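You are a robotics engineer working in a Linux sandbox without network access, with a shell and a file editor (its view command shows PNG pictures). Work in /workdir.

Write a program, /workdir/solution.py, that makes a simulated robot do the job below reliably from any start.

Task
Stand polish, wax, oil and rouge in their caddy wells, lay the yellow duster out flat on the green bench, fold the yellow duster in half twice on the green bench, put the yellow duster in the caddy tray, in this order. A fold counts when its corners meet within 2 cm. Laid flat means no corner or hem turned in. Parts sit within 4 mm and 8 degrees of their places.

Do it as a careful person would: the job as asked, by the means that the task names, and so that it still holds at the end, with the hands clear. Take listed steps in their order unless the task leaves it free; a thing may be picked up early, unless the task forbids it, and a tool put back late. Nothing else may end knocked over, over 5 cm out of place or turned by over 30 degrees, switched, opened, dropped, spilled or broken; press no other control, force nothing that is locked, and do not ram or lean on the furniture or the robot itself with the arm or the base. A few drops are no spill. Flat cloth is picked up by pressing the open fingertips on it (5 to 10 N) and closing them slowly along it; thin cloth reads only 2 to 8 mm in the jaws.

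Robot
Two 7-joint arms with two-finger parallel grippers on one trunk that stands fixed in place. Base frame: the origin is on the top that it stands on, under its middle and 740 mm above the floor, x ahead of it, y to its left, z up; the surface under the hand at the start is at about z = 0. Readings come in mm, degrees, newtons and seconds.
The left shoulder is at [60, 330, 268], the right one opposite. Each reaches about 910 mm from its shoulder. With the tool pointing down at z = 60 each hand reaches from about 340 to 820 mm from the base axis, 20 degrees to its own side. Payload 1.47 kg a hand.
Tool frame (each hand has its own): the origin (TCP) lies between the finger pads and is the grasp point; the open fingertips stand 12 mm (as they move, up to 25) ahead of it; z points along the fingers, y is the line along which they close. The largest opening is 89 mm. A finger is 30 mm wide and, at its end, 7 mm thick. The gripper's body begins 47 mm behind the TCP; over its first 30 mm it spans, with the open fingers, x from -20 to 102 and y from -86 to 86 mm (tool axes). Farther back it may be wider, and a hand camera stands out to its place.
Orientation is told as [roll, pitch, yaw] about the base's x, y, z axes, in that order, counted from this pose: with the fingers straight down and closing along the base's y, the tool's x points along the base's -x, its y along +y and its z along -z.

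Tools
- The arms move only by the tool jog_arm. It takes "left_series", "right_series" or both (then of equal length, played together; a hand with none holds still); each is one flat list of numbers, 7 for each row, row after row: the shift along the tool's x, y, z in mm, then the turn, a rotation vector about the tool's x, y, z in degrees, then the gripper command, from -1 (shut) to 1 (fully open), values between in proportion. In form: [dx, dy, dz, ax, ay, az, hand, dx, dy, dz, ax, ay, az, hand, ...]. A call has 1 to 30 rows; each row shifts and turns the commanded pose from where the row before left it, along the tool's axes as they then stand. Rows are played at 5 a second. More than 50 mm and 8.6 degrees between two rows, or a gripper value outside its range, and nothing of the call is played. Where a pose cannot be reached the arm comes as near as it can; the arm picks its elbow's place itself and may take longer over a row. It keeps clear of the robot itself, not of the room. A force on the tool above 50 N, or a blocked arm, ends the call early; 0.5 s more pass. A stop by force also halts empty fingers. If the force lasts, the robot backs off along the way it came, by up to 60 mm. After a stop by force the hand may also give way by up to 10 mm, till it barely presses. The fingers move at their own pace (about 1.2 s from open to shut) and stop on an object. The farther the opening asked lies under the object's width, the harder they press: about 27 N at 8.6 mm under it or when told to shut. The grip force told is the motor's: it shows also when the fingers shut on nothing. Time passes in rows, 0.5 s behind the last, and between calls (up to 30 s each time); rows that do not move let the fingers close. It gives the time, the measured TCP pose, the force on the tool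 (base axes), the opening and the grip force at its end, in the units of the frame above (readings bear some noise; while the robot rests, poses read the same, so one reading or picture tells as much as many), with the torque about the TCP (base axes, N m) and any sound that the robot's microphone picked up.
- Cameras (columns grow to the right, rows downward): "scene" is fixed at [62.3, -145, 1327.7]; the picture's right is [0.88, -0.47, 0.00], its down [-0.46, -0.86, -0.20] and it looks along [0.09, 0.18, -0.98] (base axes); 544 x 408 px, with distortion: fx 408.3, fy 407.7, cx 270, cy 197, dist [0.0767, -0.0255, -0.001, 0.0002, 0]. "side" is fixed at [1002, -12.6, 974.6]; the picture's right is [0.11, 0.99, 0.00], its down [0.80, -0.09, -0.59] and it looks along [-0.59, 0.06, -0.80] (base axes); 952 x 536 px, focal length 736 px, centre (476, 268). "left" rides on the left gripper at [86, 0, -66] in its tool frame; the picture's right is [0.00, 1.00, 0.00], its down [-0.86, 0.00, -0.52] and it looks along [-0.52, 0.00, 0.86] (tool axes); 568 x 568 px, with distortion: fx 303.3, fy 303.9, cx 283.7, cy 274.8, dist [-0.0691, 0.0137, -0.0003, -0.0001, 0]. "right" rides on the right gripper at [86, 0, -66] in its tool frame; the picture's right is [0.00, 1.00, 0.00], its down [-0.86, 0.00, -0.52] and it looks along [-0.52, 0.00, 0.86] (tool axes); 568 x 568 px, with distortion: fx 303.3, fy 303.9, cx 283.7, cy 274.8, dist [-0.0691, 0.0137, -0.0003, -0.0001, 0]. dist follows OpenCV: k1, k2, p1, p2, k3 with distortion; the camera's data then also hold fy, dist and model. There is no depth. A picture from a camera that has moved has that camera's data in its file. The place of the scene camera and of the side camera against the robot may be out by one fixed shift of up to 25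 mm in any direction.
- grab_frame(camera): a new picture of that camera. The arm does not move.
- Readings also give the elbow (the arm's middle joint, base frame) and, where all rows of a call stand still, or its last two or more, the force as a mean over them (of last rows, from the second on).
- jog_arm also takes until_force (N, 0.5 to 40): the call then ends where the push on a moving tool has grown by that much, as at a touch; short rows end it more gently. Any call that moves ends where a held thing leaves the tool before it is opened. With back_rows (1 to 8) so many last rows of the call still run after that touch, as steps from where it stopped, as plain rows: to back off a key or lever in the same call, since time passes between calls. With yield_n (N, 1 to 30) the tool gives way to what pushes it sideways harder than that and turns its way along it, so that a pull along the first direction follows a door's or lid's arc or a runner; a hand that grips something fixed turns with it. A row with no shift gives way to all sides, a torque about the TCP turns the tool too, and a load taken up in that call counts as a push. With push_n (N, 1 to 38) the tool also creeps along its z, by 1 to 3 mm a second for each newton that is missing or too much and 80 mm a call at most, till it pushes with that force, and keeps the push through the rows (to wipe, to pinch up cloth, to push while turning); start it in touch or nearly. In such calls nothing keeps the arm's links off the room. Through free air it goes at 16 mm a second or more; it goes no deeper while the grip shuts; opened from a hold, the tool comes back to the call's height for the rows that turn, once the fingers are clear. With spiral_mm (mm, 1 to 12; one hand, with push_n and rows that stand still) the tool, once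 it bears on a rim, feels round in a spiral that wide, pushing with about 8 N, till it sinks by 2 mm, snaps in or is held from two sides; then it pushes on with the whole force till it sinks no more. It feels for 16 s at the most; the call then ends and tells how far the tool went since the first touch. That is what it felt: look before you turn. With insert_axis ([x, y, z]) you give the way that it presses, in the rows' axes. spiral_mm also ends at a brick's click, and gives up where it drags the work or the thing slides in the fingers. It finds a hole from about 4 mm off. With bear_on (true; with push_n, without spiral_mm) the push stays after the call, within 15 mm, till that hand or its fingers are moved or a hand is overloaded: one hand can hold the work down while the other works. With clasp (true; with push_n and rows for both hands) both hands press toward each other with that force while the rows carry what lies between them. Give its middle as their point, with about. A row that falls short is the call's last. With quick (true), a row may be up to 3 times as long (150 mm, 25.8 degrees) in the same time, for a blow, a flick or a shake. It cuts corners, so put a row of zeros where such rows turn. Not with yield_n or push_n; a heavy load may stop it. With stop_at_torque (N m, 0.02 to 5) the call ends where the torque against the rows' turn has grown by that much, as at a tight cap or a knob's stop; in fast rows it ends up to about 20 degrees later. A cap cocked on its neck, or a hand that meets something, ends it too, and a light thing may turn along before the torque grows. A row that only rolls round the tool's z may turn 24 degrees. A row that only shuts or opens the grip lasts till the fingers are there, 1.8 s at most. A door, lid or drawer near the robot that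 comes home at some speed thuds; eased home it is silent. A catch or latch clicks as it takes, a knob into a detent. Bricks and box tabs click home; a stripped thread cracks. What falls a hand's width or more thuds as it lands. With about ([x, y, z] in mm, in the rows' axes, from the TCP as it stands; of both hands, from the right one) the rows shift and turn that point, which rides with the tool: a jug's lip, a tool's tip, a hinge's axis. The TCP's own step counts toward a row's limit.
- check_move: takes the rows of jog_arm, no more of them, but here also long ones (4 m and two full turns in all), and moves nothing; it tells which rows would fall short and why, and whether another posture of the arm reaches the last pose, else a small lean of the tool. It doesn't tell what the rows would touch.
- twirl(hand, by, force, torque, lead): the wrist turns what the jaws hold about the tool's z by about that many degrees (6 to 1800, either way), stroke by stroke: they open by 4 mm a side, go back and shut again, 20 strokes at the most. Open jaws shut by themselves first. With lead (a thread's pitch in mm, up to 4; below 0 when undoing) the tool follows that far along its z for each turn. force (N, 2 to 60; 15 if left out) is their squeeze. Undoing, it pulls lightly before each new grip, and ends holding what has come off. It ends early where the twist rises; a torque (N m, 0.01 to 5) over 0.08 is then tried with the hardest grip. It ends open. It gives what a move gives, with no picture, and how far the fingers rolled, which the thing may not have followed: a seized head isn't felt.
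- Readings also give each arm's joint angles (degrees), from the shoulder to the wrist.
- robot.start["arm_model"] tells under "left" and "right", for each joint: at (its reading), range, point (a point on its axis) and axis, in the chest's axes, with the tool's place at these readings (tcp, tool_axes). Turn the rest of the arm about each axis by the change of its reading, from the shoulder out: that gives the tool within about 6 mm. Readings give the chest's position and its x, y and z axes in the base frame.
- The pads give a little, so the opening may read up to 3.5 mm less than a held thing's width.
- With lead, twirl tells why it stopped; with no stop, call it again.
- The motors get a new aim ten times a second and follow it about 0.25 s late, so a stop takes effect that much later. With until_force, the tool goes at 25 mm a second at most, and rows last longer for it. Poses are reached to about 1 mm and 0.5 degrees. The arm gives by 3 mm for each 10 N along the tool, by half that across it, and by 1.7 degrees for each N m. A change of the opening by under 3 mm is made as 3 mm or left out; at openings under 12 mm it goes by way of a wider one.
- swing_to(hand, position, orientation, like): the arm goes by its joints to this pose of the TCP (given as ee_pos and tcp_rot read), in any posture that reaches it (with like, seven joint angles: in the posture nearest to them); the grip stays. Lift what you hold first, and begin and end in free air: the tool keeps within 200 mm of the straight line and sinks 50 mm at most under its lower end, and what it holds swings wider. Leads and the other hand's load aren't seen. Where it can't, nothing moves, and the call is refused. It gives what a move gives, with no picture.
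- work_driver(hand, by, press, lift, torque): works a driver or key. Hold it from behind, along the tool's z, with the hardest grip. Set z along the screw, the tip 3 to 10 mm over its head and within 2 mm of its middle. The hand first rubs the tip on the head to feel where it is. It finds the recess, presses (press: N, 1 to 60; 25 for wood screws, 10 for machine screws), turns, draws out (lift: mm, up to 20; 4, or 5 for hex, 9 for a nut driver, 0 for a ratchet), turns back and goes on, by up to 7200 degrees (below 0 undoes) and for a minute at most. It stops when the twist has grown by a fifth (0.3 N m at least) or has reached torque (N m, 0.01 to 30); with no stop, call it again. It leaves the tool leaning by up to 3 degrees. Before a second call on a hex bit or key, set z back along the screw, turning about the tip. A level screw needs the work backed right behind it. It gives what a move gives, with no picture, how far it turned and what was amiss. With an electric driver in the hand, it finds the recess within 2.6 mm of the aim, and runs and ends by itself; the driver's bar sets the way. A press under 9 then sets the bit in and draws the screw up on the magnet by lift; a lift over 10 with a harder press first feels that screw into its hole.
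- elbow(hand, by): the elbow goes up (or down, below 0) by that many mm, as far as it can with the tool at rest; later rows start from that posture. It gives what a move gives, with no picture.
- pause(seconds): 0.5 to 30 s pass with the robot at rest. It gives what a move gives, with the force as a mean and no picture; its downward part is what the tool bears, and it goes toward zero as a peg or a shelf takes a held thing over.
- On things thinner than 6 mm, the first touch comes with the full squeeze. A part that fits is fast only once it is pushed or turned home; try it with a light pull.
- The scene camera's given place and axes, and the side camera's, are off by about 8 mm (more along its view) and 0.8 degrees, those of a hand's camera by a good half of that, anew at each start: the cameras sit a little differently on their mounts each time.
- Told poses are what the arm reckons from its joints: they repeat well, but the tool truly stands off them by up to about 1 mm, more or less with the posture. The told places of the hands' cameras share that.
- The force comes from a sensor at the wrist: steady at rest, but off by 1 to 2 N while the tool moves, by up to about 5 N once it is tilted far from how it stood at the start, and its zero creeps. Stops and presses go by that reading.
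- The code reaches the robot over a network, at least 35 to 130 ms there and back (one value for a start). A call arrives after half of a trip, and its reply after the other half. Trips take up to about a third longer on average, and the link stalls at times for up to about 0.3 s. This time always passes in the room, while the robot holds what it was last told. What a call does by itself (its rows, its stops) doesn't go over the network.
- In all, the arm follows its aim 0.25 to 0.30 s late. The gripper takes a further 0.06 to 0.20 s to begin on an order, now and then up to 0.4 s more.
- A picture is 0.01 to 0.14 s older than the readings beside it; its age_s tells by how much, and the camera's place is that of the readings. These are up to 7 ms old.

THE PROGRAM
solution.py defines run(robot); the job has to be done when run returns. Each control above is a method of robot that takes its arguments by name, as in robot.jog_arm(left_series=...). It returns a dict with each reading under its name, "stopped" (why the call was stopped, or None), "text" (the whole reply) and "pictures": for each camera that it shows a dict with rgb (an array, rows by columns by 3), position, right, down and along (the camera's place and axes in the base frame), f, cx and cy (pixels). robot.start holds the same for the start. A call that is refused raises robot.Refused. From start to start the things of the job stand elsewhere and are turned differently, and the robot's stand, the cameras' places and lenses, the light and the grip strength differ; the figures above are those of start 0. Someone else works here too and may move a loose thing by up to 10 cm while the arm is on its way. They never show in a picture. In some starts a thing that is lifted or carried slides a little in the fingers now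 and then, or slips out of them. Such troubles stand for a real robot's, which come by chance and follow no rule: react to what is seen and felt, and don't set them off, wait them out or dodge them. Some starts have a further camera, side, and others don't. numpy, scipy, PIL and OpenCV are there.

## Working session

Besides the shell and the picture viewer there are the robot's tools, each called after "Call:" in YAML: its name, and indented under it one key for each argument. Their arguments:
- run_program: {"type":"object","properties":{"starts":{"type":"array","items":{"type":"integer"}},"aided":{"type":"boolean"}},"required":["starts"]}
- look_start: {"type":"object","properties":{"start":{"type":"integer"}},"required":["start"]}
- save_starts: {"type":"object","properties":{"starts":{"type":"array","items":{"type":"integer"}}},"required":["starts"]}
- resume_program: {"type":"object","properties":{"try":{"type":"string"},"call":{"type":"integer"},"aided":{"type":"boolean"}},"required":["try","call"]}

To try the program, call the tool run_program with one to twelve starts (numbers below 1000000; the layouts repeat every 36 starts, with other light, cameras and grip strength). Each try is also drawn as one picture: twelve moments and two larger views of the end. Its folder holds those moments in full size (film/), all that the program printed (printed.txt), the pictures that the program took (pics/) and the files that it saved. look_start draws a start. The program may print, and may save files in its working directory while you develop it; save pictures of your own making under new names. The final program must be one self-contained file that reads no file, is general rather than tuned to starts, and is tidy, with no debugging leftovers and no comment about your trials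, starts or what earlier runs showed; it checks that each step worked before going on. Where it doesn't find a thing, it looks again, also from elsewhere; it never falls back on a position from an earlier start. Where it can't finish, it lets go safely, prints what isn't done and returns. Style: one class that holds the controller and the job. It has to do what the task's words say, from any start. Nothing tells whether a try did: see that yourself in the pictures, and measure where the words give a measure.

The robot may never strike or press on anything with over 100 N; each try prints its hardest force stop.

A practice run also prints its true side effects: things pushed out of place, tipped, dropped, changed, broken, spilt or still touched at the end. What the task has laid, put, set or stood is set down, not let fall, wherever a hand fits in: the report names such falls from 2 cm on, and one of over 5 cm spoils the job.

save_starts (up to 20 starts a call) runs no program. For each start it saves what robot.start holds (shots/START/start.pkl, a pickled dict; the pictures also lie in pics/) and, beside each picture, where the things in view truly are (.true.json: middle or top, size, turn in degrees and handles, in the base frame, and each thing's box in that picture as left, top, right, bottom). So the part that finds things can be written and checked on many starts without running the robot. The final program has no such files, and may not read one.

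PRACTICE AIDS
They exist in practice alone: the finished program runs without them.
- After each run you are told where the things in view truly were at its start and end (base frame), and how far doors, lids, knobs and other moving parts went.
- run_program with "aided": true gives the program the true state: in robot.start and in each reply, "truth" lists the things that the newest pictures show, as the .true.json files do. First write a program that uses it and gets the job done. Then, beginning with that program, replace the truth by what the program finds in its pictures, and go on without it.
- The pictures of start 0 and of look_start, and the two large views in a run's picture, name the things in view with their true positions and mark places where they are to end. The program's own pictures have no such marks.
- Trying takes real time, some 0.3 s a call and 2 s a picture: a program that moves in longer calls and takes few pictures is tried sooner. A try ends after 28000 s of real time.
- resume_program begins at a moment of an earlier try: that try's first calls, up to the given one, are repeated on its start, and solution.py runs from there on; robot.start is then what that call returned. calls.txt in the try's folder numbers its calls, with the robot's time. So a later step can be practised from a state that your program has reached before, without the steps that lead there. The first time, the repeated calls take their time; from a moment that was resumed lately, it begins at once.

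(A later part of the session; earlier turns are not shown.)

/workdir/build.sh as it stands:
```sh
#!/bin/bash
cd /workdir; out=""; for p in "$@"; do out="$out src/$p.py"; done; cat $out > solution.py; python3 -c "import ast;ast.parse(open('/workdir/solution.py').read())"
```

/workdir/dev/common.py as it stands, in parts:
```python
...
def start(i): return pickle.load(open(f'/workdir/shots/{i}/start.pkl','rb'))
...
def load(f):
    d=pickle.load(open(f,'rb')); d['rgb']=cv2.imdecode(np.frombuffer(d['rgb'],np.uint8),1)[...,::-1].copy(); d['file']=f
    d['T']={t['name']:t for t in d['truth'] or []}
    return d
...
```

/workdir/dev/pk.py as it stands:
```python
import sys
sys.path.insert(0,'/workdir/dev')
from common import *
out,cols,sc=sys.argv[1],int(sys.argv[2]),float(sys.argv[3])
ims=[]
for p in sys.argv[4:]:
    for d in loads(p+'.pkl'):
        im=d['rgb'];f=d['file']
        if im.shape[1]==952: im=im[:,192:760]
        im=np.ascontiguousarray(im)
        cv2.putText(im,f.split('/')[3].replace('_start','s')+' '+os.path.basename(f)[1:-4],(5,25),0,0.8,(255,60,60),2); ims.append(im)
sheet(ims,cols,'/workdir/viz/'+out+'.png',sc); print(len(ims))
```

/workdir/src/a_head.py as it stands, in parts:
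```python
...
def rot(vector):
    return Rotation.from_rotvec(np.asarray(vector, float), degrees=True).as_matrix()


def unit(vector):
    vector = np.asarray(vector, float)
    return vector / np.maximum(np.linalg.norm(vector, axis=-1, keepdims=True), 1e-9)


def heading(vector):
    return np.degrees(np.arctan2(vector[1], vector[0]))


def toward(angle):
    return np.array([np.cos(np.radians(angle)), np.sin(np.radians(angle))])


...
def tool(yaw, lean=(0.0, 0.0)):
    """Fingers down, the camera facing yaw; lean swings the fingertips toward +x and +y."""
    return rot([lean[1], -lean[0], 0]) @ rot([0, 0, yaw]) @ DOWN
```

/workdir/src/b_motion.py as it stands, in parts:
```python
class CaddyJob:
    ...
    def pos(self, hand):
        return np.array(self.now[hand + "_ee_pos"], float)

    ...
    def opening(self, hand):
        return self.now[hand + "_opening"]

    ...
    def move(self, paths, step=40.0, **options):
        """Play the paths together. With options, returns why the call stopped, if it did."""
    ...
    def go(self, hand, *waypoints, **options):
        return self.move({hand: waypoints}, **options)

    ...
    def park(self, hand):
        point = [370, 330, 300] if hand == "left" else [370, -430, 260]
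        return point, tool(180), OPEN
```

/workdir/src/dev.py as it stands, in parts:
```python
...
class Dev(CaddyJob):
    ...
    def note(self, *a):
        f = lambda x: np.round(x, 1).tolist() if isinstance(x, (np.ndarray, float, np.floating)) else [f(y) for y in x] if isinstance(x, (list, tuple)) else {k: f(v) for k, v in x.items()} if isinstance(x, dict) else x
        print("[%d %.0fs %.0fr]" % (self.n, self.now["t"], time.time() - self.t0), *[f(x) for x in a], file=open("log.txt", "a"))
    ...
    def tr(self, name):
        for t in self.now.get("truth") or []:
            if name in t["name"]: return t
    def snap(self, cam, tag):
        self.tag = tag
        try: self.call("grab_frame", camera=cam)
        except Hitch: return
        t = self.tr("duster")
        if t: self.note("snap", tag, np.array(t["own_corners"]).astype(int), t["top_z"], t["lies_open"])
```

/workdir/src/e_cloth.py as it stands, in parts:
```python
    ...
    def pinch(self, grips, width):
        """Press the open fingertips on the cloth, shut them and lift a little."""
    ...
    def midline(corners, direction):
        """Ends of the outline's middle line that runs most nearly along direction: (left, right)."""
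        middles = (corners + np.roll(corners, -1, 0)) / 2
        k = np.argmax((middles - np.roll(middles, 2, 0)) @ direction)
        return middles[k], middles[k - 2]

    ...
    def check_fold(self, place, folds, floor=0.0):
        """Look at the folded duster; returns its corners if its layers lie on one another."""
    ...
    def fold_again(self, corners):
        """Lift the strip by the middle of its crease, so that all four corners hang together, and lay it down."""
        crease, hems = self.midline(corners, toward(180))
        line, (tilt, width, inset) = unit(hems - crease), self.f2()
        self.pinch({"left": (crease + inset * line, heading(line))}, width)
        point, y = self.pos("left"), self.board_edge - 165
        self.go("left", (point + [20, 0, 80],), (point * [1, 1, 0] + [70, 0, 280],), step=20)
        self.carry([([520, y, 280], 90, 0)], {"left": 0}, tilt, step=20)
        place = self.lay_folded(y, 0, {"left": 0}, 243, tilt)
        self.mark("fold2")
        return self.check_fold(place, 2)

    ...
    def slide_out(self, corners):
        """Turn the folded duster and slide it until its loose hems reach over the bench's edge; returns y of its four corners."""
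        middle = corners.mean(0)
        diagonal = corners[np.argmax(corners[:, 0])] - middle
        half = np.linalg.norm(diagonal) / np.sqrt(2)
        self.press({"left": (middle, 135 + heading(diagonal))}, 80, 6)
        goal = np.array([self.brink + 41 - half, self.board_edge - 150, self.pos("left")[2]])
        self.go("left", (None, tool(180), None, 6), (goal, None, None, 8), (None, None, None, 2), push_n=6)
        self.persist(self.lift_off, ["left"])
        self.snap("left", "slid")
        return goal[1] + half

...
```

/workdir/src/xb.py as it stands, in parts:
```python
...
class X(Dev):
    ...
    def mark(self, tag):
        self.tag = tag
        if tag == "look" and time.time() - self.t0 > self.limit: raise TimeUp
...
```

```bash
cd /workdir; cat > src/xn.py <<'EOF'
def fold_try(self, corners):
    crease, hems = self.midline(corners, toward(180))
    line = unit(hems - crease); width, inset = self.v["pinch"]
    self.move({"left": [self.park("left")]})
    self.pinch({"right": (crease + inset * line, heading(line) + 180)}, width)
    y = self.board_edge - 165
    def at(x, z, lean, tilt): return [x, y, z], tool(270, (lean, 0)) @ rot([0, -tilt, 0])
    p = self.pos("right")
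    self.go("right", (p + [20, 0, 80],), ([p[0] + 70, p[1], 280],), step=20)
    self.snap("side", "up")
    end, out = self.brink - 250, self.brink + 26
    for k, (tilt, lean0, lean1, shake) in enumerate(self.v["combs"]):
        self.note("COMB", tilt, lean0, lean1, shake)
        if k: self.go("right", at(end + 90, 170, 0, tilt), step=20)
        self.go("right", at(520, 280, 0, tilt), at(out, 265, lean0, tilt), step=20)
        if shake: self.go("right", *[at(out + s * shake, 265, lean0, tilt) for s in (1, -1, 1, -1, 0)], step=45)
        self.go("right", (None, None, None, 5))
        self.snap("side", "hung")
        self.go("right", at(out, 80, lean1, tilt), at(out - 60, 55, lean1, tilt), at(end, 38, max(lean1, 10), tilt), step=25)
        self.snap("side", "laid"); c = np.array(self.tr("duster")["own_corners"]); self.note("MAX", np.linalg.norm(c - c[:, None], axis=2).max(), self.opening("right"))
    self.grip["right"] = 2.0
    self.go("right", (*at(end - 10, 40, 20, tilt), 40, 4), (None, None, None, 2), at(end - 10, 75, 20, tilt), at(end - 10, 130, 20, tilt), step=25)
    self.move({"right": [self.park("right")]})
    self.mark("fold2")
    return self.check_fold(np.array([end + 100, y]), 2)
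X.fold_try = fold_try
EOF
./build.sh a_head b_motion c_vision c2_parts d_parts e_cloth dev xb xs xr xn
echo 'mode="fold_try",pinch=(52,14),combs=[(35,0,0,0),(35,16,18,0),(20,0,0,0),(45,0,0,0),(5,0,0,0),(35,0,0,12),(35,-10,0,0),(35,0,18,0)],stop=0' > exp/queue.txt; cat src/c_vision.py
```

```text
    # ---------------------------------------------------------------- pictures

    def picture(self, camera="left"):
        view = self.call("grab_frame", camera=camera)["pictures"][camera]
        return self.develop(dict(view, opening=self.opening("left")), camera)

    def develop(self, view, camera="left"):
        image = cv2.GaussianBlur(view["rgb"].astype(np.float32), (0, 0), 0.7)
        if camera not in self.balance:
            upper = image[:FINGER_ROW].reshape(-1, 3)
            bench = upper[(upper[:, 1] > 1.12 * upper[:, 0]) & (upper[:, 1] > 0.97 * upper[:, 2])]
            self.balance[camera] = (BENCH_COLOUR / np.median(bench, 0)).astype(np.float32)
        image *= self.balance[camera]
        return dict(view, image=image, **{f"paint {k}": share for k, share in enumerate(self.paints(image[:FINGER_ROW]))})

    def camera(self, view, mount=None):
        mount = self.mount if mount is None else mount
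        axes = np.column_stack([view["right"], view["down"], view["along"]])
        return view["position"] + axes @ mount[:3], axes @ rot(mount[3:])

    def project(self, view, points, mount=None):
        eye, axes = self.camera(view, mount)
        local = (points - eye) @ axes
        x, y = (np.clip(local[..., k] / np.maximum(local[..., 2], 1), -1.6, 1.6) for k in (0, 1))
        k1, k2, p1, p2, k3 = view.get("dist", [0] * 5)
        r = x * x + y * y
        gain = 1 + r * (k1 + r * (k2 + r * k3))
        column = view["f"] * (x * gain + 2 * p1 * x * y + p2 * (r + 2 * x * x)) + view["cx"]
        row = view.get("fy", view["f"]) * (y * gain + p1 * (r + 2 * y * y) + 2 * p2 * x * y) + view["cy"]
        return np.stack([column, row], -1)

    @staticmethod
    def sample(image, pixels):
        pixels = pixels.astype(np.float32)
        return cv2.remap(image, pixels[..., 0], pixels[..., 1], cv2.INTER_LINEAR)

    @staticmethod
    def in_sight(view, pixels):
        """Which pixels lie in the picture and off the fingers."""
        rows, columns = view["image"].shape[:2]
        between = (np.abs(pixels[:, 0] - view["cx"]) < 1.4 * view["opening"] + 25) & (pixels[:, 1] < rows - 45)
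        return np.all(pixels > 5, 1) & (pixels[:, 0] < columns - 6) & ((pixels[:, 1] < FINGER_ROW) | between)

    def colours_at(self, view, places, height, layer="image"):
        points = np.concatenate([places, np.full(places.shape[:-1] + (1,), height)], -1)
        return self.sample(view[layer], self.project(view, points))

    def plan_view(self, view, xs, ys, height, layer="image"):
        """The picture laid onto a level plane; rows follow xs and columns ys."""
        return self.colours_at(view, np.stack(np.meshgrid(xs, ys, indexing="ij"), -1), height, layer)

    # ---------------------------------------------------------------- seeing the duster

    @staticmethod
    def yellowness(colours):
        red, green, blue = np.moveaxis(colours, -1, 0)
        return (np.minimum(red, 1.1 * green) - blue - 1.2 * np.maximum(red - 1.3 * green, 0)) / (colours.max(-1) + 12)

    def outline(self, view, height=1.5):
        """The duster's outline, anticlockwise in steps of 2 mm, or None."""
        xs, ys = np.arange(*MAP_X), np.arange(*MAP_Y)
        yellow = self.yellowness(self.plan_view(view, xs, ys, height))
        if np.sum(yellow > 0.45) < 2000:
            return None
        level = np.median(yellow[yellow > 0.45])
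        core = cv2.morphologyEx((yellow > 0.8 * level).astype(np.uint8), cv2.MORPH_OPEN, np.ones((5, 5), np.uint8))
        near = cv2.dilate(core, np.ones((21, 21), np.uint8)) > 0
        ground = np.median(np.r_[yellow[near & (core == 0)], 0])
        mask = (near & (yellow > (level + max(ground, 0.07)) / 2)).astype(np.uint8)
        mask = cv2.morphologyEx(mask, cv2.MORPH_OPEN, np.ones((3, 3), np.uint8))
        mask = cv2.morphologyEx(mask, cv2.MORPH_CLOSE, np.ones((5, 5), np.uint8))
        contours = cv2.findContours(mask, cv2.RETR_EXTERNAL, cv2.CHAIN_APPROX_NONE)[0]
        if not contours or max(map(cv2.contourArea, contours)) < 2000:
            return None
        ring = max(contours, key=cv2.contourArea)[:, 0, ::-1] + np.array([xs[0], ys[0]], float)
        if cv2.contourArea(ring.astype(np.float32), True) < 0:
            ring = ring[::-1]
        ring = np.mean([np.roll(ring, shift, 0) for shift in range(-2, 3)], 0)
        run = np.r_[0, np.cumsum(np.linalg.norm(np.roll(ring, -1, 0) - ring, axis=1))]
        return np.column_stack([np.interp(np.arange(0, run[-1], 2.0), run[:-1], ring[:, k]) for k in (0, 1)])

    @staticmethod
    def bends(ring, span):
        """Inner angle at each point of the outline, between the points so many steps away."""
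        ahead, behind = np.roll(ring, -span, 0) - ring, np.roll(ring, span, 0) - ring
        return np.degrees(np.arctan2(np.sum(across(ahead) * behind, 1), np.sum(ahead * behind, 1))) % 360

    def tips(self, view, ring):
        """Where the outline sticks out, each place with the odds that it is a corner lying free."""
        inward = across(unit(np.roll(ring, -2, 0) - np.roll(ring, 2, 0)))
        depths = np.array([-30.0, -7, 3, 8, 14, 20])[:, None]
        light = np.log(self.colours_at(view, ring[:, None] + inward[:, None] * depths, 1.5)[..., 1] + 1)
        near, far = self.bends(ring, 6), self.bends(ring, 16)
        bend, count, found = (near + far) / 2, len(ring), []
        for i in np.flatnonzero(bend < 150):
            if np.argmin(bend[np.arange(i - 10, i + 11) % count]) != 10:
                continue
            hems = light[np.r_[i - 22:i - 4, i + 5:i + 23] % count]
            shadow, ripple = np.clip(hems[:, 0] - hems[:, 1], 0, 0.4).mean(), hems[:, 2:].std()
            doubt = 0.07 * abs(near[i] - 100) + 0.02 * abs(far[i] - 93) + 7 * (shadow + ripple) - 2.4
            edges = [unit(ring[(i + 22 * way) % count] - ring[(i + 3 * way) % count]) for way in (1, -1)]
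            found.append(dict(index=i, place=ring[i], edges=edges, odds=1 / (1 + np.exp(doubt))))
        return found

    @staticmethod
    def quadrangle(ring):
        """The four corners, anticlockwise, at which the outline's sides meet, and how far it strays."""
        box = cv2.boxPoints(cv2.minAreaRect(ring.astype(np.float32))).astype(float)
        marks = np.sort([np.argmin(np.linalg.norm(ring - corner, axis=1)) for corner in box])
        sides = [np.roll(ring, -a, 0)[:(b - a) % len(ring)] for a, b in zip(marks, np.roll(marks, -1))]
        if min(map(len, sides)) < 40:
            return box, np.inf, np.inf
        corners, blunt = [], 0.0
        for before, after in zip(sides[-1:] + sides[:-1], sides):
            parts = before[-34:-6], after[6:34]
            normals = [np.linalg.svd(part - part.mean(0))[2][1] for part in parts]
            if abs(normals[0] @ normals[1]) > 0.7:
                return box, np.inf, np.inf
            corners.append(np.linalg.solve(normals, [n @ part.mean(0) for n, part in zip(normals, parts)]))
            blunt = max(blunt, np.linalg.norm(ring - corners[-1], axis=1).min())
        corners = np.array(corners)
        wavy = max(np.abs((side - a) @ across(unit(b - a))).max()
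                   for side, a, b in zip(sides, corners, np.roll(corners, -1, 0)))
        return corners, blunt, wavy

    def roughness(self, view, ring, height):
        """The deepest shading within the outline, in per cent: pleats and curled corners show by it."""
        low, high = ring.min(0) - 12, ring.max(0) + 12
        light = np.log(self.plan_view(view, *map(np.arange, low, high), height)[..., :2].sum(-1) + 1)
        inside = cv2.fillPoly(np.zeros_like(light), [np.rint((ring - low)[:, ::-1]).astype(np.int32)], 1)
        inside = cv2.erode(inside, np.ones((9, 9), np.uint8))
        fine, coarse = (cv2.GaussianBlur(light * inside, (0, 0), blur) / (cv2.GaussianBlur(inside, (0, 0), blur) + 1e-6) for blur in (1.5, 8))
        return 100 * np.sort(np.abs(fine - coarse) * inside, None)[-30]

    def hem_to_brink(self, view, y):
        """How far the duster reaches back from the bench's edge near y; 0 if it is hidden."""
        colours = self.plan_view(view, np.arange(150, 740), np.arange(y - 50, y + 50), 0)
        yellow = self.yellowness(colours) > 0.45
        brink = np.argmax(np.cumsum(2 * (yellow | (colours[..., 1] > 1.22 * colours[..., 0])) - 1, 0), 0)
        yellow = cv2.erode(yellow.astype(np.uint8), np.ones((7, 7), np.uint8))
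        return np.median((brink - np.argmax(yellow, 0)) * yellow.any(0))

    # ---------------------------------------------------------------- seeing the caddy

    @staticmethod
    def caddy_edges():
        """Points on the edges of the caddy's top face, and the normals that point onto that face."""
        points, normals = [], []

        def frame(low, high, counts, sense):
            for axis in (0, 1):
                for level, way in ((low[axis], sense), (high[axis], -sense)):
                    for share in (np.arange(counts[axis]) + 0.5) / counts[axis]:
                        point = np.add(low, share * np.subtract(high, low))
                        point[axis] = level
                        points.append(point)
                        normals.append(way * np.eye(2)[axis])

        frame(-CADDY_HALF, CADDY_HALF, (24, 28), 1)
        frame(TRAY - TRAY_HALF, TRAY + TRAY_HALF, (24, 20), -1)
        frame(WELLS["rouge"] - [13, 19], WELLS["rouge"] + [13, 19], (5, 4), -1)
        for name, radius, count in (("polish", 20, 28), ("wax", 25, 32), ("oil", 11, 16)):
            for angle in np.arange(count) * 360 / count:
                points.append(WELLS[name] + radius * toward(angle))
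                normals.append(toward(angle))
        return np.array(points), np.array(normals)

    @staticmethod
    def on_caddy(caddy, places, height=CADDY_TOP):
        level = np.asarray(places, float) @ rot([0, 0, caddy[2]])[:2, :2].T + caddy[:2]
        return np.concatenate([level, np.full(level.shape[:-1] + (1,), height)], -1)

    def seek(self, view, pixels, normals, reach, contrast):
        """The edge on each normal, near where the whole figure fits best within reach.

        contrast rates the colours inside and outside of an edge.
        """
        steps = np.arange(-reach - 1, reach + 1.01, 0.5)
        colours = self.sample(view["image"], pixels[:, None] + steps[None, :, None] * normals[:, None])
        rating, steps = np.maximum(contrast(colours[:, 4:], colours[:, :-4]), 0), steps[2:-2]
        shifts = np.mgrid[-reach:reach + 1, -reach:reach + 1].reshape(2, -1)
        along = normals @ shifts[:, np.hypot(*shifts) <= reach]
        common = along[:, np.argmax(np.take_along_axis(rating, np.rint(2 * (along + reach)).astype(int), 1).sum(0))]
        best = np.clip(np.argmax(rating * np.exp(-((steps - common[:, None]) / (2 + reach / 2)) ** 2), 1), 1, len(steps) - 2)
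        before, peak, after = (rating[np.arange(len(best)), best + k] for k in (-1, 0, 1))
        offset = steps[best] + 0.25 * np.clip((before - after) / np.minimum(before - 2 * peak + after, -1e-6), -2, 2)
        return pixels + offset[:, None] * normals, peak

    @staticmethod
    def settle(misfit, values, weights, prior, spread, scale):
        """Robust Gauss-Newton steps on the values, held to the prior within the spread."""
        for _ in range(3):
            errors = misfit(values)
            slopes = np.column_stack([(misfit(values + 0.05 * e) - errors) / 0.05 for e in np.eye(len(values))])
            trust = weights / (1 + (errors / scale) ** 2) ** 2
            values = values - np.linalg.solve(slopes.T @ (trust[:, None] * slopes) + np.diag(spread ** -2.0),
                                              slopes.T @ (trust * errors) + (values - prior) / spread**2)
        return values, misfit(values)

    def fit_caddy(self, views, caddy, calibrate=False, reaches=(14, 8, 5, 3, 2, 2), turn=30):
        """The caddy's pose, the camera's mount, and the share of its walls' edges in sight that were found."""
        points, normals = self.caddy_edges()
        values = np.r_[caddy, self.mount]
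        prior = np.r_[caddy, np.zeros(6) if calibrate else self.mount]
        spread = np.r_[100, 100, turn, [8, 8, 8, 1.2, 1.2, 1.2] if calibrate else [1e-3] * 6]

        def pixels(view, values, shift=0.0):
            return self.project(view, self.on_caddy(values, points + shift), values[3:])

        def wood(inner, outer):
            warm = inner[..., 0] > 1.15 * inner[..., 2]
            return (inner - outer) @ [1, 0.3, -0.7] / (inner[..., 0].max(1, keepdims=True) + 20) * warm

        def misfit(values):
            return np.concatenate([np.sum((pixels(view, values)[seen] - at) * normal, 1) for view, seen, normal, at, _ in found])

        for reach in reaches:
            found = []
            for view in views:
                here = pixels(view, values)
                normal = across(unit(pixels(view, values, across(normals)) - here))
                normal *= np.sign(np.sum(normal * (pixels(view, values, normals) - here), 1))[:, None]
                seen = self.in_sight(view, here)
                if seen.sum() > 20:
                    found.append((view, seen, normal[seen], *self.seek(view, here[seen], normal[seen], reach, wood)))
            if not found:
                return caddy, self.mount, 0.0
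            weights = np.concatenate([ramp(rating, 0, 0.1) ** 2 for *_, rating in found])
            values, errors = self.settle(misfit, values, weights, prior, spread, reach / 2)
        rims = np.all(np.abs(points - [WELLS["oil"][0], 0]) < [27, CADDY_HALF[1] - 2], 1)
        walls = np.concatenate([~rims[seen] & (at[:, 1] < FINGER_ROW) for _, seen, _, at, _ in found])
        return values[:3], values[3:], np.sum(walls * weights * (np.abs(errors) < 0.4 * reaches[-1])) / max(walls.sum(), 15)

    def find_caddy(self, view):
        """The rough pose of the patch of wood that is most like the caddy in size, or None."""
        xs, ys = np.arange(120, 640, 2), np.arange(-100, 700, 2)
        red, green, blue = np.moveaxis(self.plan_view(view, xs, ys, CADDY_TOP - 8), -1, 0)
        wood = ((red > green) & (red < 1.35 * green) & (blue > 0.56 * green) & (blue < 0.82 * green)).astype(np.uint8)
        wood = cv2.morphologyEx(wood, cv2.MORPH_CLOSE, np.ones((5, 5), np.uint8))
        wood = cv2.morphologyEx(wood, cv2.MORPH_OPEN, np.ones((7, 7), np.uint8))
        for contour in cv2.findContours(wood, cv2.RETR_EXTERNAL, cv2.CHAIN_APPROX_NONE)[0]:
            box = 2 * cv2.boxPoints(cv2.minAreaRect(contour))[:, ::-1] + [xs[0], ys[0]]
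            sides = sorted((box[1] - box[0], box[2] - box[1]), key=np.linalg.norm, reverse=True)
            if np.abs(np.linalg.norm(sides, axis=1) - 2 * CADDY_HALF).max() < 45:
                return np.array([*box.mean(0), (heading(sides[0]) + 90) % 180 - 90])
        return None
```

Call:
resume_program:
  try: "025_start13"
  call: 184
  aided: true

```text
start 13: the program ran to its end; ended at 454 s after 11 calls; force stops 0; side effects: duster is still touched; picture: runs/045_start13/film.png
truly, at the start (base frame, mm): small oil bottle middle [512.0, 170.0, 53.0], turned 90.0 degrees; brass polish bottle middle [366.0, 156.0, 57.0], turned -159.0 degrees; wax tin middle [533.0, 103.0, 30.0], turned -108.0 degrees; red rouge bar middle [438.0, 134.0, 44.0], turned -45.0 degrees; yellow duster middle [378.0, -71.0, 21.0], its own corners [[414.0, -21.0, 2.0], [493.0, -63.0, 1.0], [342.0, -51.0, 44.0], [289.0, -4.0, 1.0]], 22% lying open; green bench top [200.0, 195.0, 0.0], turned -90.0 degrees; caddy tray top [429.0, 351.0, 14.0], turned 90.0 degrees; oak polishing caddy middle [400.0, 351.0, 25.0], turned 90.0 degrees; polishing board middle [400.0, 295.0, 5.0], turned 90.0 degrees
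truly, at the end (base frame, mm): small oil bottle middle [291.0, 381.0, 58.0], turned -166.0 degrees; brass polish bottle middle [290.0, 266.0, 62.0], turned -9.0 degrees; wax tin middle [292.0, 328.0, 39.0], turned 55.0 degrees; red rouge bar middle [292.0, 436.0, 49.0], turned 90.0 degrees; yellow duster middle [589.0, -44.0, 142.0], its own corners [[575.0, -28.0, 36.0], [561.0, -22.0, 37.0], [565.0, -35.0, 33.0], [571.0, -37.0, 32.0]], 11% lying open; green bench top [200.0, 195.0, 0.0], turned -90.0 degrees; caddy tray top [429.0, 351.0, 14.0], turned 90.0 degrees; oak polishing caddy middle [400.0, 351.0, 25.0], turned 90.0 degrees; polishing board middle [400.0, 295.0, 5.0], turned 90.0 degrees
```

```bash
cd /workdir; cat runs/045_start13/log.txt; tail -4 runs/045_start13/moves.txt
```

```text
[0 430s 0r] VARIANT {'f2': [35, 52, 14], 'stop': 0, 'mode': 'fold_try', 'pinch': [52, 14], 'combs': [[35, 0, 0, 0], [35, 16, 18, 0], [20, 0, 0, 0], [45, 0, 0, 0], [5, 0, 0, 0], [35, 0, 0, 12], [35, -10, 0, 0], [35, 0, 18, 0]]}
[7 445s 42r] pinched [['right', [414.9, -79.3, 26.9], [-0.3, -0.2, 9.3], 4.0]]
[8 446s 48r] lifted [4.0]
[10 450s 70r] snap up [[527, -64, 67], [544, -59, 67], [540, -59, 59], [531, -63, 60]] 271.0 0.1
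[10 450s 70r] COMB 35 0 0 0
[11 454s 94r] CYCLE HITCH the right hand fell short
7 445.4 jog_arm None ([370.4, 329.7, 298.7], [49.6, -43.9, -35.5, 134.3, -23.8, 83.9, 24.6], [-27.9, 481.1, 509.0], 88.9, [0.1, 0.2, 0.0]) ([414.9, -79.3, 26.9], [65.1, 17.1, -28.4, 136.4, 15.9, 29.1, 24.2], [137.0, -222.0, 535.0], 4.0, [-0.3, -0.2, 9.3])
8 446.3 jog_arm None ([370.5, 329.7, 298.6], [49.6, -43.9, -35.5, 134.3, -23.8, 83.9, 24.6], [-27.9, 481.1, 509.0], 88.9, [0.1, 0.2, -0.1]) ([412.7, -81.0, 57.2], [67.0, 11.8, -31.1, 136.3, 10.3, 34.0, 28.2], [126.0, -245.1, 546.0], 4.0, [-0.8, 0.0, 0.1])
9 449.6 jog_arm None ([370.5, 329.7, 298.7], [49.6, -43.9, -35.5, 134.3, -23.8, 83.9, 24.6], [-27.9, 481.1, 509.0], 88.9, [0.1, 0.2, -0.1]) ([483.5, -82.1, 279.5], [62.5, 3.1, -32.8, 105.3, 1.4, 72.3, 29.7], [113.0, -290.1, 557.9], 4.0, [-0.2, -0.4, -0.5])
11 454.1 jog_arm None ([370.5, 329.7, 298.6], [49.6, -43.9, -35.5, 134.4, -23.8, 83.9, 24.6], [-27.9, 481.1, 509.0], 88.9, [0.0, 0.2, 0.0]) ([591.2, -47.7, 268.9], [45.5, 58.4, -22.5, 27.0, -11.7, 114.8, -63.2], [267.0, -148.2, 380.0], 4.0, [0.0, 0.0, -1.4])
```

```bash
cd /workdir; python3 - <<'EOF'
s=open('src/xn.py').read()
s=s.replace('self.move({"left": [self.park("left")]})\n    self.pinch({"right": (crease + inset * line, heading(line) + 180)}, width)','self.pinch({"left": (crease + inset * line, heading(line))}, width)')
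s=s.replace('    self.move({"right": [self.park("right")]})\n','').replace('"right"','"left"').replace('tool(270, (lean, 0)) @ rot([0, -tilt, 0])','tool(90, (lean, 0)) @ rot([0, tilt, 0])').replace('self.board_edge - 165','self.board_edge - 150')
open('src/xn.py','w').write(s)
EOF
./build.sh a_head b_motion c_vision c2_parts d_parts e_cloth dev xb xs xr xn
echo 'mode="fold_try",pinch=(52,14),combs=[(35,0,0,0),(35,16,18,0),(20,0,0,0),(45,0,0,0),(5,0,0,0),(35,0,0,12),(35,0,18,0)],stop=0' > exp/queue.txt
```

```text
(no output)
```

Call:
resume_program:
  try: "025_start13"
  call: 184
  aided: true

```text
start 13: the program ran to its end; ended at 624 s after 89 calls; force stops 0; side effects: none; picture: runs/046_start13/film.png
truly, at the start (base frame, mm): small oil bottle middle [512.0, 170.0, 53.0], turned 90.0 degrees; brass polish bottle middle [366.0, 156.0, 57.0], turned -159.0 degrees; wax tin middle [533.0, 103.0, 30.0], turned -108.0 degrees; red rouge bar middle [438.0, 134.0, 44.0], turned -45.0 degrees; yellow duster middle [378.0, -71.0, 21.0], its own corners [[414.0, -21.0, 2.0], [493.0, -63.0, 1.0], [342.0, -51.0, 44.0], [289.0, -4.0, 1.0]], 22% lying open; green bench top [200.0, 195.0, 0.0], turned -90.0 degrees; caddy tray top [429.0, 351.0, 14.0], turned 90.0 degrees; oak polishing caddy middle [400.0, 351.0, 25.0], turned 90.0 degrees; polishing board middle [400.0, 295.0, 5.0], turned 90.0 degrees
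truly, at the end (base frame, mm): small oil bottle middle [291.0, 381.0, 58.0], turned -166.0 degrees; brass polish bottle middle [290.0, 266.0, 62.0], turned -9.0 degrees; wax tin middle [292.0, 328.0, 39.0], turned 55.0 degrees; red rouge bar middle [292.0, 436.0, 49.0], turned 90.0 degrees; yellow duster middle [429.0, 350.0, 18.0], its own corners [[357.0, 270.0, 17.0], [342.0, 278.0, 17.0], [334.0, 288.0, 16.0], [336.0, 289.0, 18.0]], 27% lying open; green bench top [200.0, 195.0, 0.0], turned -90.0 degrees; caddy tray top [429.0, 351.0, 14.0], turned 90.0 degrees; oak polishing caddy middle [400.0, 351.0, 25.0], turned 90.0 degrees; polishing board middle [400.0, 295.0, 5.0], turned 90.0 degrees
```

```bash
cd /workdir; cat runs/046_start13/log.txt
```

```text
[0 430s 0r] VARIANT {'f2': [35, 52, 14], 'stop': 0, 'mode': 'fold_try', 'pinch': [52, 14], 'combs': [[35, 0, 0, 0], [35, 16, 18, 0], [20, 0, 0, 0], [45, 0, 0, 0], [5, 0, 0, 0], [35, 0, 0, 12], [35, 0, 18, 0]]}
[5 449s 59r] pinched [['left', [415.8, -83.3, 26.7], [-0.3, 1.8, 9.1], 8.6]]
[6 450s 65r] lifted [4.0]
[8 453s 84r] snap up [[516, -56, 63], [538, -47, 63], [537, -49, 55], [525, -51, 57]] 270.0 0.1
[8 453s 84r] COMB 35 0 0 0
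[11 460s 114r] snap hung [[614, -27, 29], [601, -33, 32], [608, -44, 26], [611, -34, 25]] 260.0 0.1
[13 465s 140r] snap laid [[550, 4, 1], [545, -23, 1], [551, -27, 3], [554, -19, 2]] 34.0 0.3
[13 465s 140r] MAX 31.1 4.0
[13 465s 140r] COMB 35 16 18 0
[17 474s 191r] snap hung [[655, -17, 30], [645, -37, 28], [653, -43, 25], [655, -38, 26]] 260.0 0.1
[19 479s 227r] snap laid [[561, -11, 5], [560, -31, 1], [563, -34, 2], [565, -27, 3]] 30.0 0.3
[19 479s 227r] MAX 23.3 4.0
[19 479s 227r] COMB 20 0 0 0
[23 486s 270r] snap hung [[641, 14, 32], [630, 2, 30], [646, -6, 25], [647, 0, 25]] 254.0 0.1
[25 491s 299r] snap laid [[553, 24, 1], [550, 0, 1], [556, -6, 2], [559, -4, 3]] 28.0 0.3
[25 491s 299r] MAX 30.2 4.0
[25 491s 299r] COMB 45 0 0 0
[29 499s 345r] snap hung [[646, -34, 27], [632, -63, 29], [637, -73, 27], [642, -67, 26]] 260.0 0.1
[31 504s 383r] snap laid [[557, -26, 1], [552, -55, 1], [555, -61, 2], [558, -56, 3]] 32.0 0.3
[31 504s 383r] MAX 35.1 4.0
[31 504s 383r] COMB 5 0 0 0
[35 511s 438r] snap hung [[639, 35, 43], [632, 19, 40], [655, 15, 32], [656, 20, 34]] 254.0 0.1
[37 516s 476r] snap laid [[546, 41, 4], [544, 21, 1], [553, 6, 2], [555, 12, 3]] 26.0 0.3
[37 516s 476r] MAX 35.7 4.0
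[37 516s 476r] COMB 35 0 0 12
[42 525s 532r] snap hung [[651, -11, 29], [633, -34, 28], [644, -51, 25], [650, -47, 25]] 259.0 0.1
[44 530s 560r] snap laid [[556, -18, 3], [552, -39, 1], [555, -56, 2], [558, -54, 3]] 30.0 0.3
[44 530s 560r] MAX 38.0 4.0
[44 530s 560r] COMB 35 0 18 0
[48 538s 601r] snap hung [[642, -14, 28], [627, -37, 28], [638, -53, 25], [642, -50, 24]] 259.0 0.1
[50 543s 629r] snap laid [[561, -18, 1], [559, -38, 1], [562, -52, 3], [564, -48, 3]] 32.0 0.3
[50 543s 629r] MAX 34.1 4.0
[56 555s 651r] TRUE fold2 [[559, -18, 1], [557, -38, 1], [560, -52, 3], [563, -48, 3]] 27.0 28.0 max 34.1
[56 555s 651r] folded [[444.9, -156.9], [566.7, -44.0], [438.2, 75.5], [320.4, -44.0]] excess [1.0, 2.7, 3.1, 10.5] blunt 9.8 wavy 10.6 rough 12.100000381469727
[64 567s 670r] caddy [399.9, 350.7, -0.1] [3.0, 0.1, 17.0, 0.3, -0.3, 0.8] 76.0
[71 582s 711r] snap slid [[612, 65, -1], [623, 49, -7], [630, 43, -15], [633, 46, -9]] 23.0 0.3
[74 593s 732r] snap under [[610, 64, 22], [622, 46, 20], [635, 40, 19], [633, 43, 23]] 23.0 0.3
[75 595s 740r] pinched [['left', [623.9, 40.2, 17.1], [0.9, -0.7, 4.5], 4.3]]
[76 595s 743r] snap clamped [[611, 66, 24], [624, 48, 19], [637, 42, 20], [635, 46, 22]] 24.0 0.3
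[79 606s 808r] snap hung [[517, 386, 290], [509, 399, 287], [499, 413, 291], [502, 411, 293]] 293.0 0.1
[80 606s 810r] snap hung [[517, 386, 290], [509, 399, 287], [499, 413, 290], [503, 411, 293]] 293.0 0.1
[82 611s 849r] snap laid [[382, 289, 63], [375, 302, 60], [365, 316, 63], [368, 313, 66]] 66.0 0.2
[89 624s 880r] TRUE stowed [[357, 270, 17], [342, 278, 17], [334, 288, 16], [336, 289, 18]] 41.0 27.0 max 29.2
[89 624s 880r] folded [[332.7, 272.2], [504.8, 261.5], [520.9, 427.2], [357.8, 439.6]] excess [-1.4, 1.5, 4.3, 7.4] blunt 13.7 wavy 9.4 rough 19.5
[89 624s 880r] CYCLE HITCH the duster's corners do not meet
```

```bash
cd /workdir; sed -n '40,75p' runs/046_start13/moves.txt | cut -d'(' -f1,2 | cut -c1-200; cat dev/posture.py | head -40; python3 dev/pk.py n2 4 0.7 '046_start13/p05[3-9]*' '046_start13/p07*' '046_start13/p08*'; python3 -c "
import pickle;s=pickle.load(open('shots/13/start.pkl','rb'));print(s['arm_model'])"
```

```text
57 558.4 jog_arm None ([396.4, 42.7, 385.9], [63.5, 8.6, -18.2, 80.1, -9.8, 107.3, -45.7], [116.0, 254.2, 549.8], 88.9, [0.1, 0.2, -0.2]) 
59 561.9 jog_arm None ([460.2, 222.0, 368.3], [43.6, -0.7, -33.2, 93.2, 7.8, 100.6, 12.8], [109.1, 323.1, 562.0], 88.9, [0.1, 0.1, -0.2]) 
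60 562.9 elbow None ([460.2, 222.0, 368.2], [43.6, -0.7, -33.1, 93.2, 7.7, 100.6, 12.7], [109.1, 323.1, 562.0], 88.9, [0.1, 0.1, -0.1]) 
62 566.1 jog_arm None ([397.0, 318.1, 382.4], [29.9, -29.3, -29.1, 116.7, 3.7, 89.5, 93.6], [-17.0, 404.2, 546.1], 88.9, [0.4, 0.3, -0.1]) 
63 567.3 elbow None ([397.3, 318.2, 382.2], [20.2, -27.1, -22.5, 116.6, 7.4, 89.9, 89.7], [-18.0, 380.2, 551.1], 88.9, [0.3, 0.2, 0.0]) 
65 572.0 jog_arm None ([444.7, -41.8, 130.5], [49.3, 18.6, -5.8, 109.8, 2.6, 51.9, -3.3], [157.1, 225.1, 529.1], 79.6, [0.0, 0.1, 0.2]) 
66 573.4 jog_arm None ([442.0, -41.5, 47.1], [48.4, 26.7, -4.5, 113.3, 3.4, 40.4, -3.7], [180.9, 199.0, 506.0], 79.6, [0.2, 0.4, 0.0]) 
67 575.5 jog_arm None ([443.6, -43.4, 20.6], [48.1, 30.2, -4.1, 112.9, 3.7, 37.1, -3.8], [190.9, 189.0, 495.1], 79.9, [-0.1, 0.6, 0.3]) 
68 576.8 jog_arm None ([444.0, -43.5, 19.0], [48.2, 30.4, -4.1, 113.1, 3.6, 36.6, -3.7], [192.0, 188.1, 494.1], 80.6, [-1.0, 1.5, 6.5]) 
69 580.8 jog_arm None ([548.1, -34.5, 18.8], [46.8, 42.4, -12.0, 93.0, 11.1, 45.4, 29.9], [229.1, 166.0, 449.9], 80.3, [-2.0, -0.1, 5.9]) 
70 581.9 jog_arm None ([547.4, -32.6, 84.9], [47.2, 36.0, -13.0, 91.7, 9.1, 53.4, 31.0], [214.0, 181.0, 474.9], 79.6, [0.1, 0.4, -0.4]) 
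72 585.3 jog_arm None ([628.7, 59.7, 66.2], [-0.5, 53.8, 10.5, 80.3, 57.2, 72.9, -40.2], [326.7, 322.9, 400.0], 88.9, [0.9, 0.4, 0.2]) 
73 592.8 jog_arm None ([619.7, 30.2, 31.9], [2.5, 57.1, 10.8, 80.3, 59.3, 68.9, -42.2], [333.1, 308.0, 384.2], 40.0, [0.5, 0.2, -0.1]) 
75 595.3 jog_arm None ([623.9, 40.2, 17.1], [1.5, 59.6, 10.8, 78.5, 59.0, 69.5, -43.2], [338.1, 313.1, 372.0], 4.3, [0.9, -0.7, 4.5]) 
77 602.1 jog_arm None ([515.8, 245.3, 283.1], [17.1, -1.4, -4.6, 109.2, -4.0, 74.0, 64.9], [104.0, 321.0, 562.0], 4.0, [0.1, 0.2, -0.3]) 
78 605.6 jog_arm None ([505.0, 405.9, 280.7], [12.6, 8.1, -11.3, 99.6, -20.6, 90.5, 131.5], [152.0, 320.0, 551.0], 4.0, [0.0, 0.1, 0.0]) 
81 611.4 jog_arm None ([372.0, 310.7, 53.6], [51.2, 3.4, -31.8, 147.8, -33.0, 51.2, 175.6], [120.1, 299.0, 558.0], 4.3, [0.4, 0.7, 1.4]) 
83 615.4 jog_arm None ([344.1, 290.7, 172.9], [147.7, 31.8, -124.5, 146.5, -2.1, 67.9, 146.8], [-26.0, 224.0, 533.1], 28.4, [-0.2, 0.5, -0.3]) 
84 619.7 jog_arm None ([311.7, 276.9, 135.1], [148.8, 38.3, -142.3, 159.1, 31.5, 64.3, -16.7], [-50.9, 225.0, 524.0], 88.6, [0.2, 0.3, 0.3]) 
85 620.9 elbow None ([311.9, 276.8, 134.5], [164.1, 33.2, -157.1, 160.0, 21.7, 59.7, -8.1], [-50.0, 277.1, 540.0], 88.6, [0.1, 0.2, 0.1]) 
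87 622.9 jog_arm None ([397.8, 352.7, 257.8], [140.7, 45.7, -151.1, 149.4, 28.2, 59.8, -27.3], [-61.0, 197.8, 506.0], 88.6, [0.0, 0.4, 0.0]) 
88 624.2 elbow None ([397.6, 352.7, 257.8], [159.1, 41.1, -165.9, 150.5, 14.0, 55.1, -15.5], [-79.2, 263.0, 522.0], 88.6, [0.1, 0.5, 0.0]) 
import sys,glob,re,ast,numpy as np
for run in sys.argv[1:]:
  for f in sorted(glob.glob('/workdir/runs/%s_start*/moves.txt'%run)):
    bad={0:False,1:False}; out=[]; prev=None
    for l in open(f):
        m=re.findall(r'\((\[.*?\]), (\[.*?\]), (\[.*?\]), ([\d.]+), (\[.*?\])\)',l)[-2:]
        P=[(ast.literal_eval(x[0][x[0].rfind('['):]),ast.literal_eval(x[1])) for x in m]
        for h,(p,q) in enumerate(P):
            b=abs(q[4])>110 or q[5]<-5 or abs(q[2])>95
            if b and not bad[h]: out.append('\n   %s %s in %s %s  from %s %s'%(l.split()[0],'LR'[h],np.round(p).astype(int),np.round(q).astype(int),np.round(prev[h][0]).astype(int),np.round(prev[h][1]).astype(int)))
            if bad[h] and not b: out.append(' ->ok%s@%s'%('LR'[h],l.split()[0]))
            bad[h]=b
        prev=P
    print(f.split('/')[3],*out[:8])
11
{'left': {'at': [82.38, -46.51, -44.54, 122.16, -30.81, 94.05, -134.12], 'range': [[-175.0, 175.0], [-116.0, 118.0], [-175.0, 175.0], [-3.0, 181.0], [-175.0, 175.0], [-95.0, 178.0], [-175.0, 175.0]], 'point': [[60.0, 330.0, 0.0], [60.0, 330.0, 0.0], [31.8, 540.7, 201.7], [71.7, 520.0, 228.8], [334.7, 305.9, 319.8], [334.7, 305.9, 319.8], [387.9, 251.5, 222.9]], 'axis': [[0.0, 0.0, -1.0], [0.9912, 0.1326, 0.0], [0.0962, -0.719, -0.6883], [0.6425, 0.573, -0.5088], [-0.6948, 0.7156, -0.0714], [0.7173, 0.6967, 0.0024], [-0.0023, -0.0011, 1.0]], 'slides': [False, False, False, False, False, False, False], 'tcp': [388.3, 251.6, 73.1], 'tool_axes': [[-1.0, -0.0008, -0.0023], [-0.0008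, 1.0, 0.0011], [0.0023, 0.0011, -1.0]]}, 'right': {'at': [46.05, -15.85, -8.3, 112.89, -2.25, 82.76, -141.56], 'range': [[-175.0, 175.0], [-116.0, 118.0], [-175.0, 175.0], [-3.0, 181.0], [-175.0, 175.0], [-95.0, 178.0], [-175.0, 175.0]], 'point': [[60.0, -330.0, 0.0], [60.0, -330.0, 0.0], [4.5, -387.6, 281.9], [44.6, -356.9, 296.1], [320.6, -142.5, 330.0], [320.6, -142.5, 330.0], [380.2, -95.2, 233.1]], 'axis': [[0.0, 0.0, 1.0], [-0.72, 0.694, 0.0], [-0.1895, -0.1967, 0.962], [-0.6161, 0.7867, 0.0394], [0.7781, 0.6156, -0.1252], [-0.6204, 0.7843, 0.0005], [0.0003, 0.001, -1.0]], 'slides': [False, False, False, False, False, False, False], 'tcp': [380.3, -95.1, 83.3], 'tool_axes': [[-1.0, 0.0017, -0.0003], [0.0017, 1.0, 0.001], [0.0003, 0.001, -1.0]]}}
```

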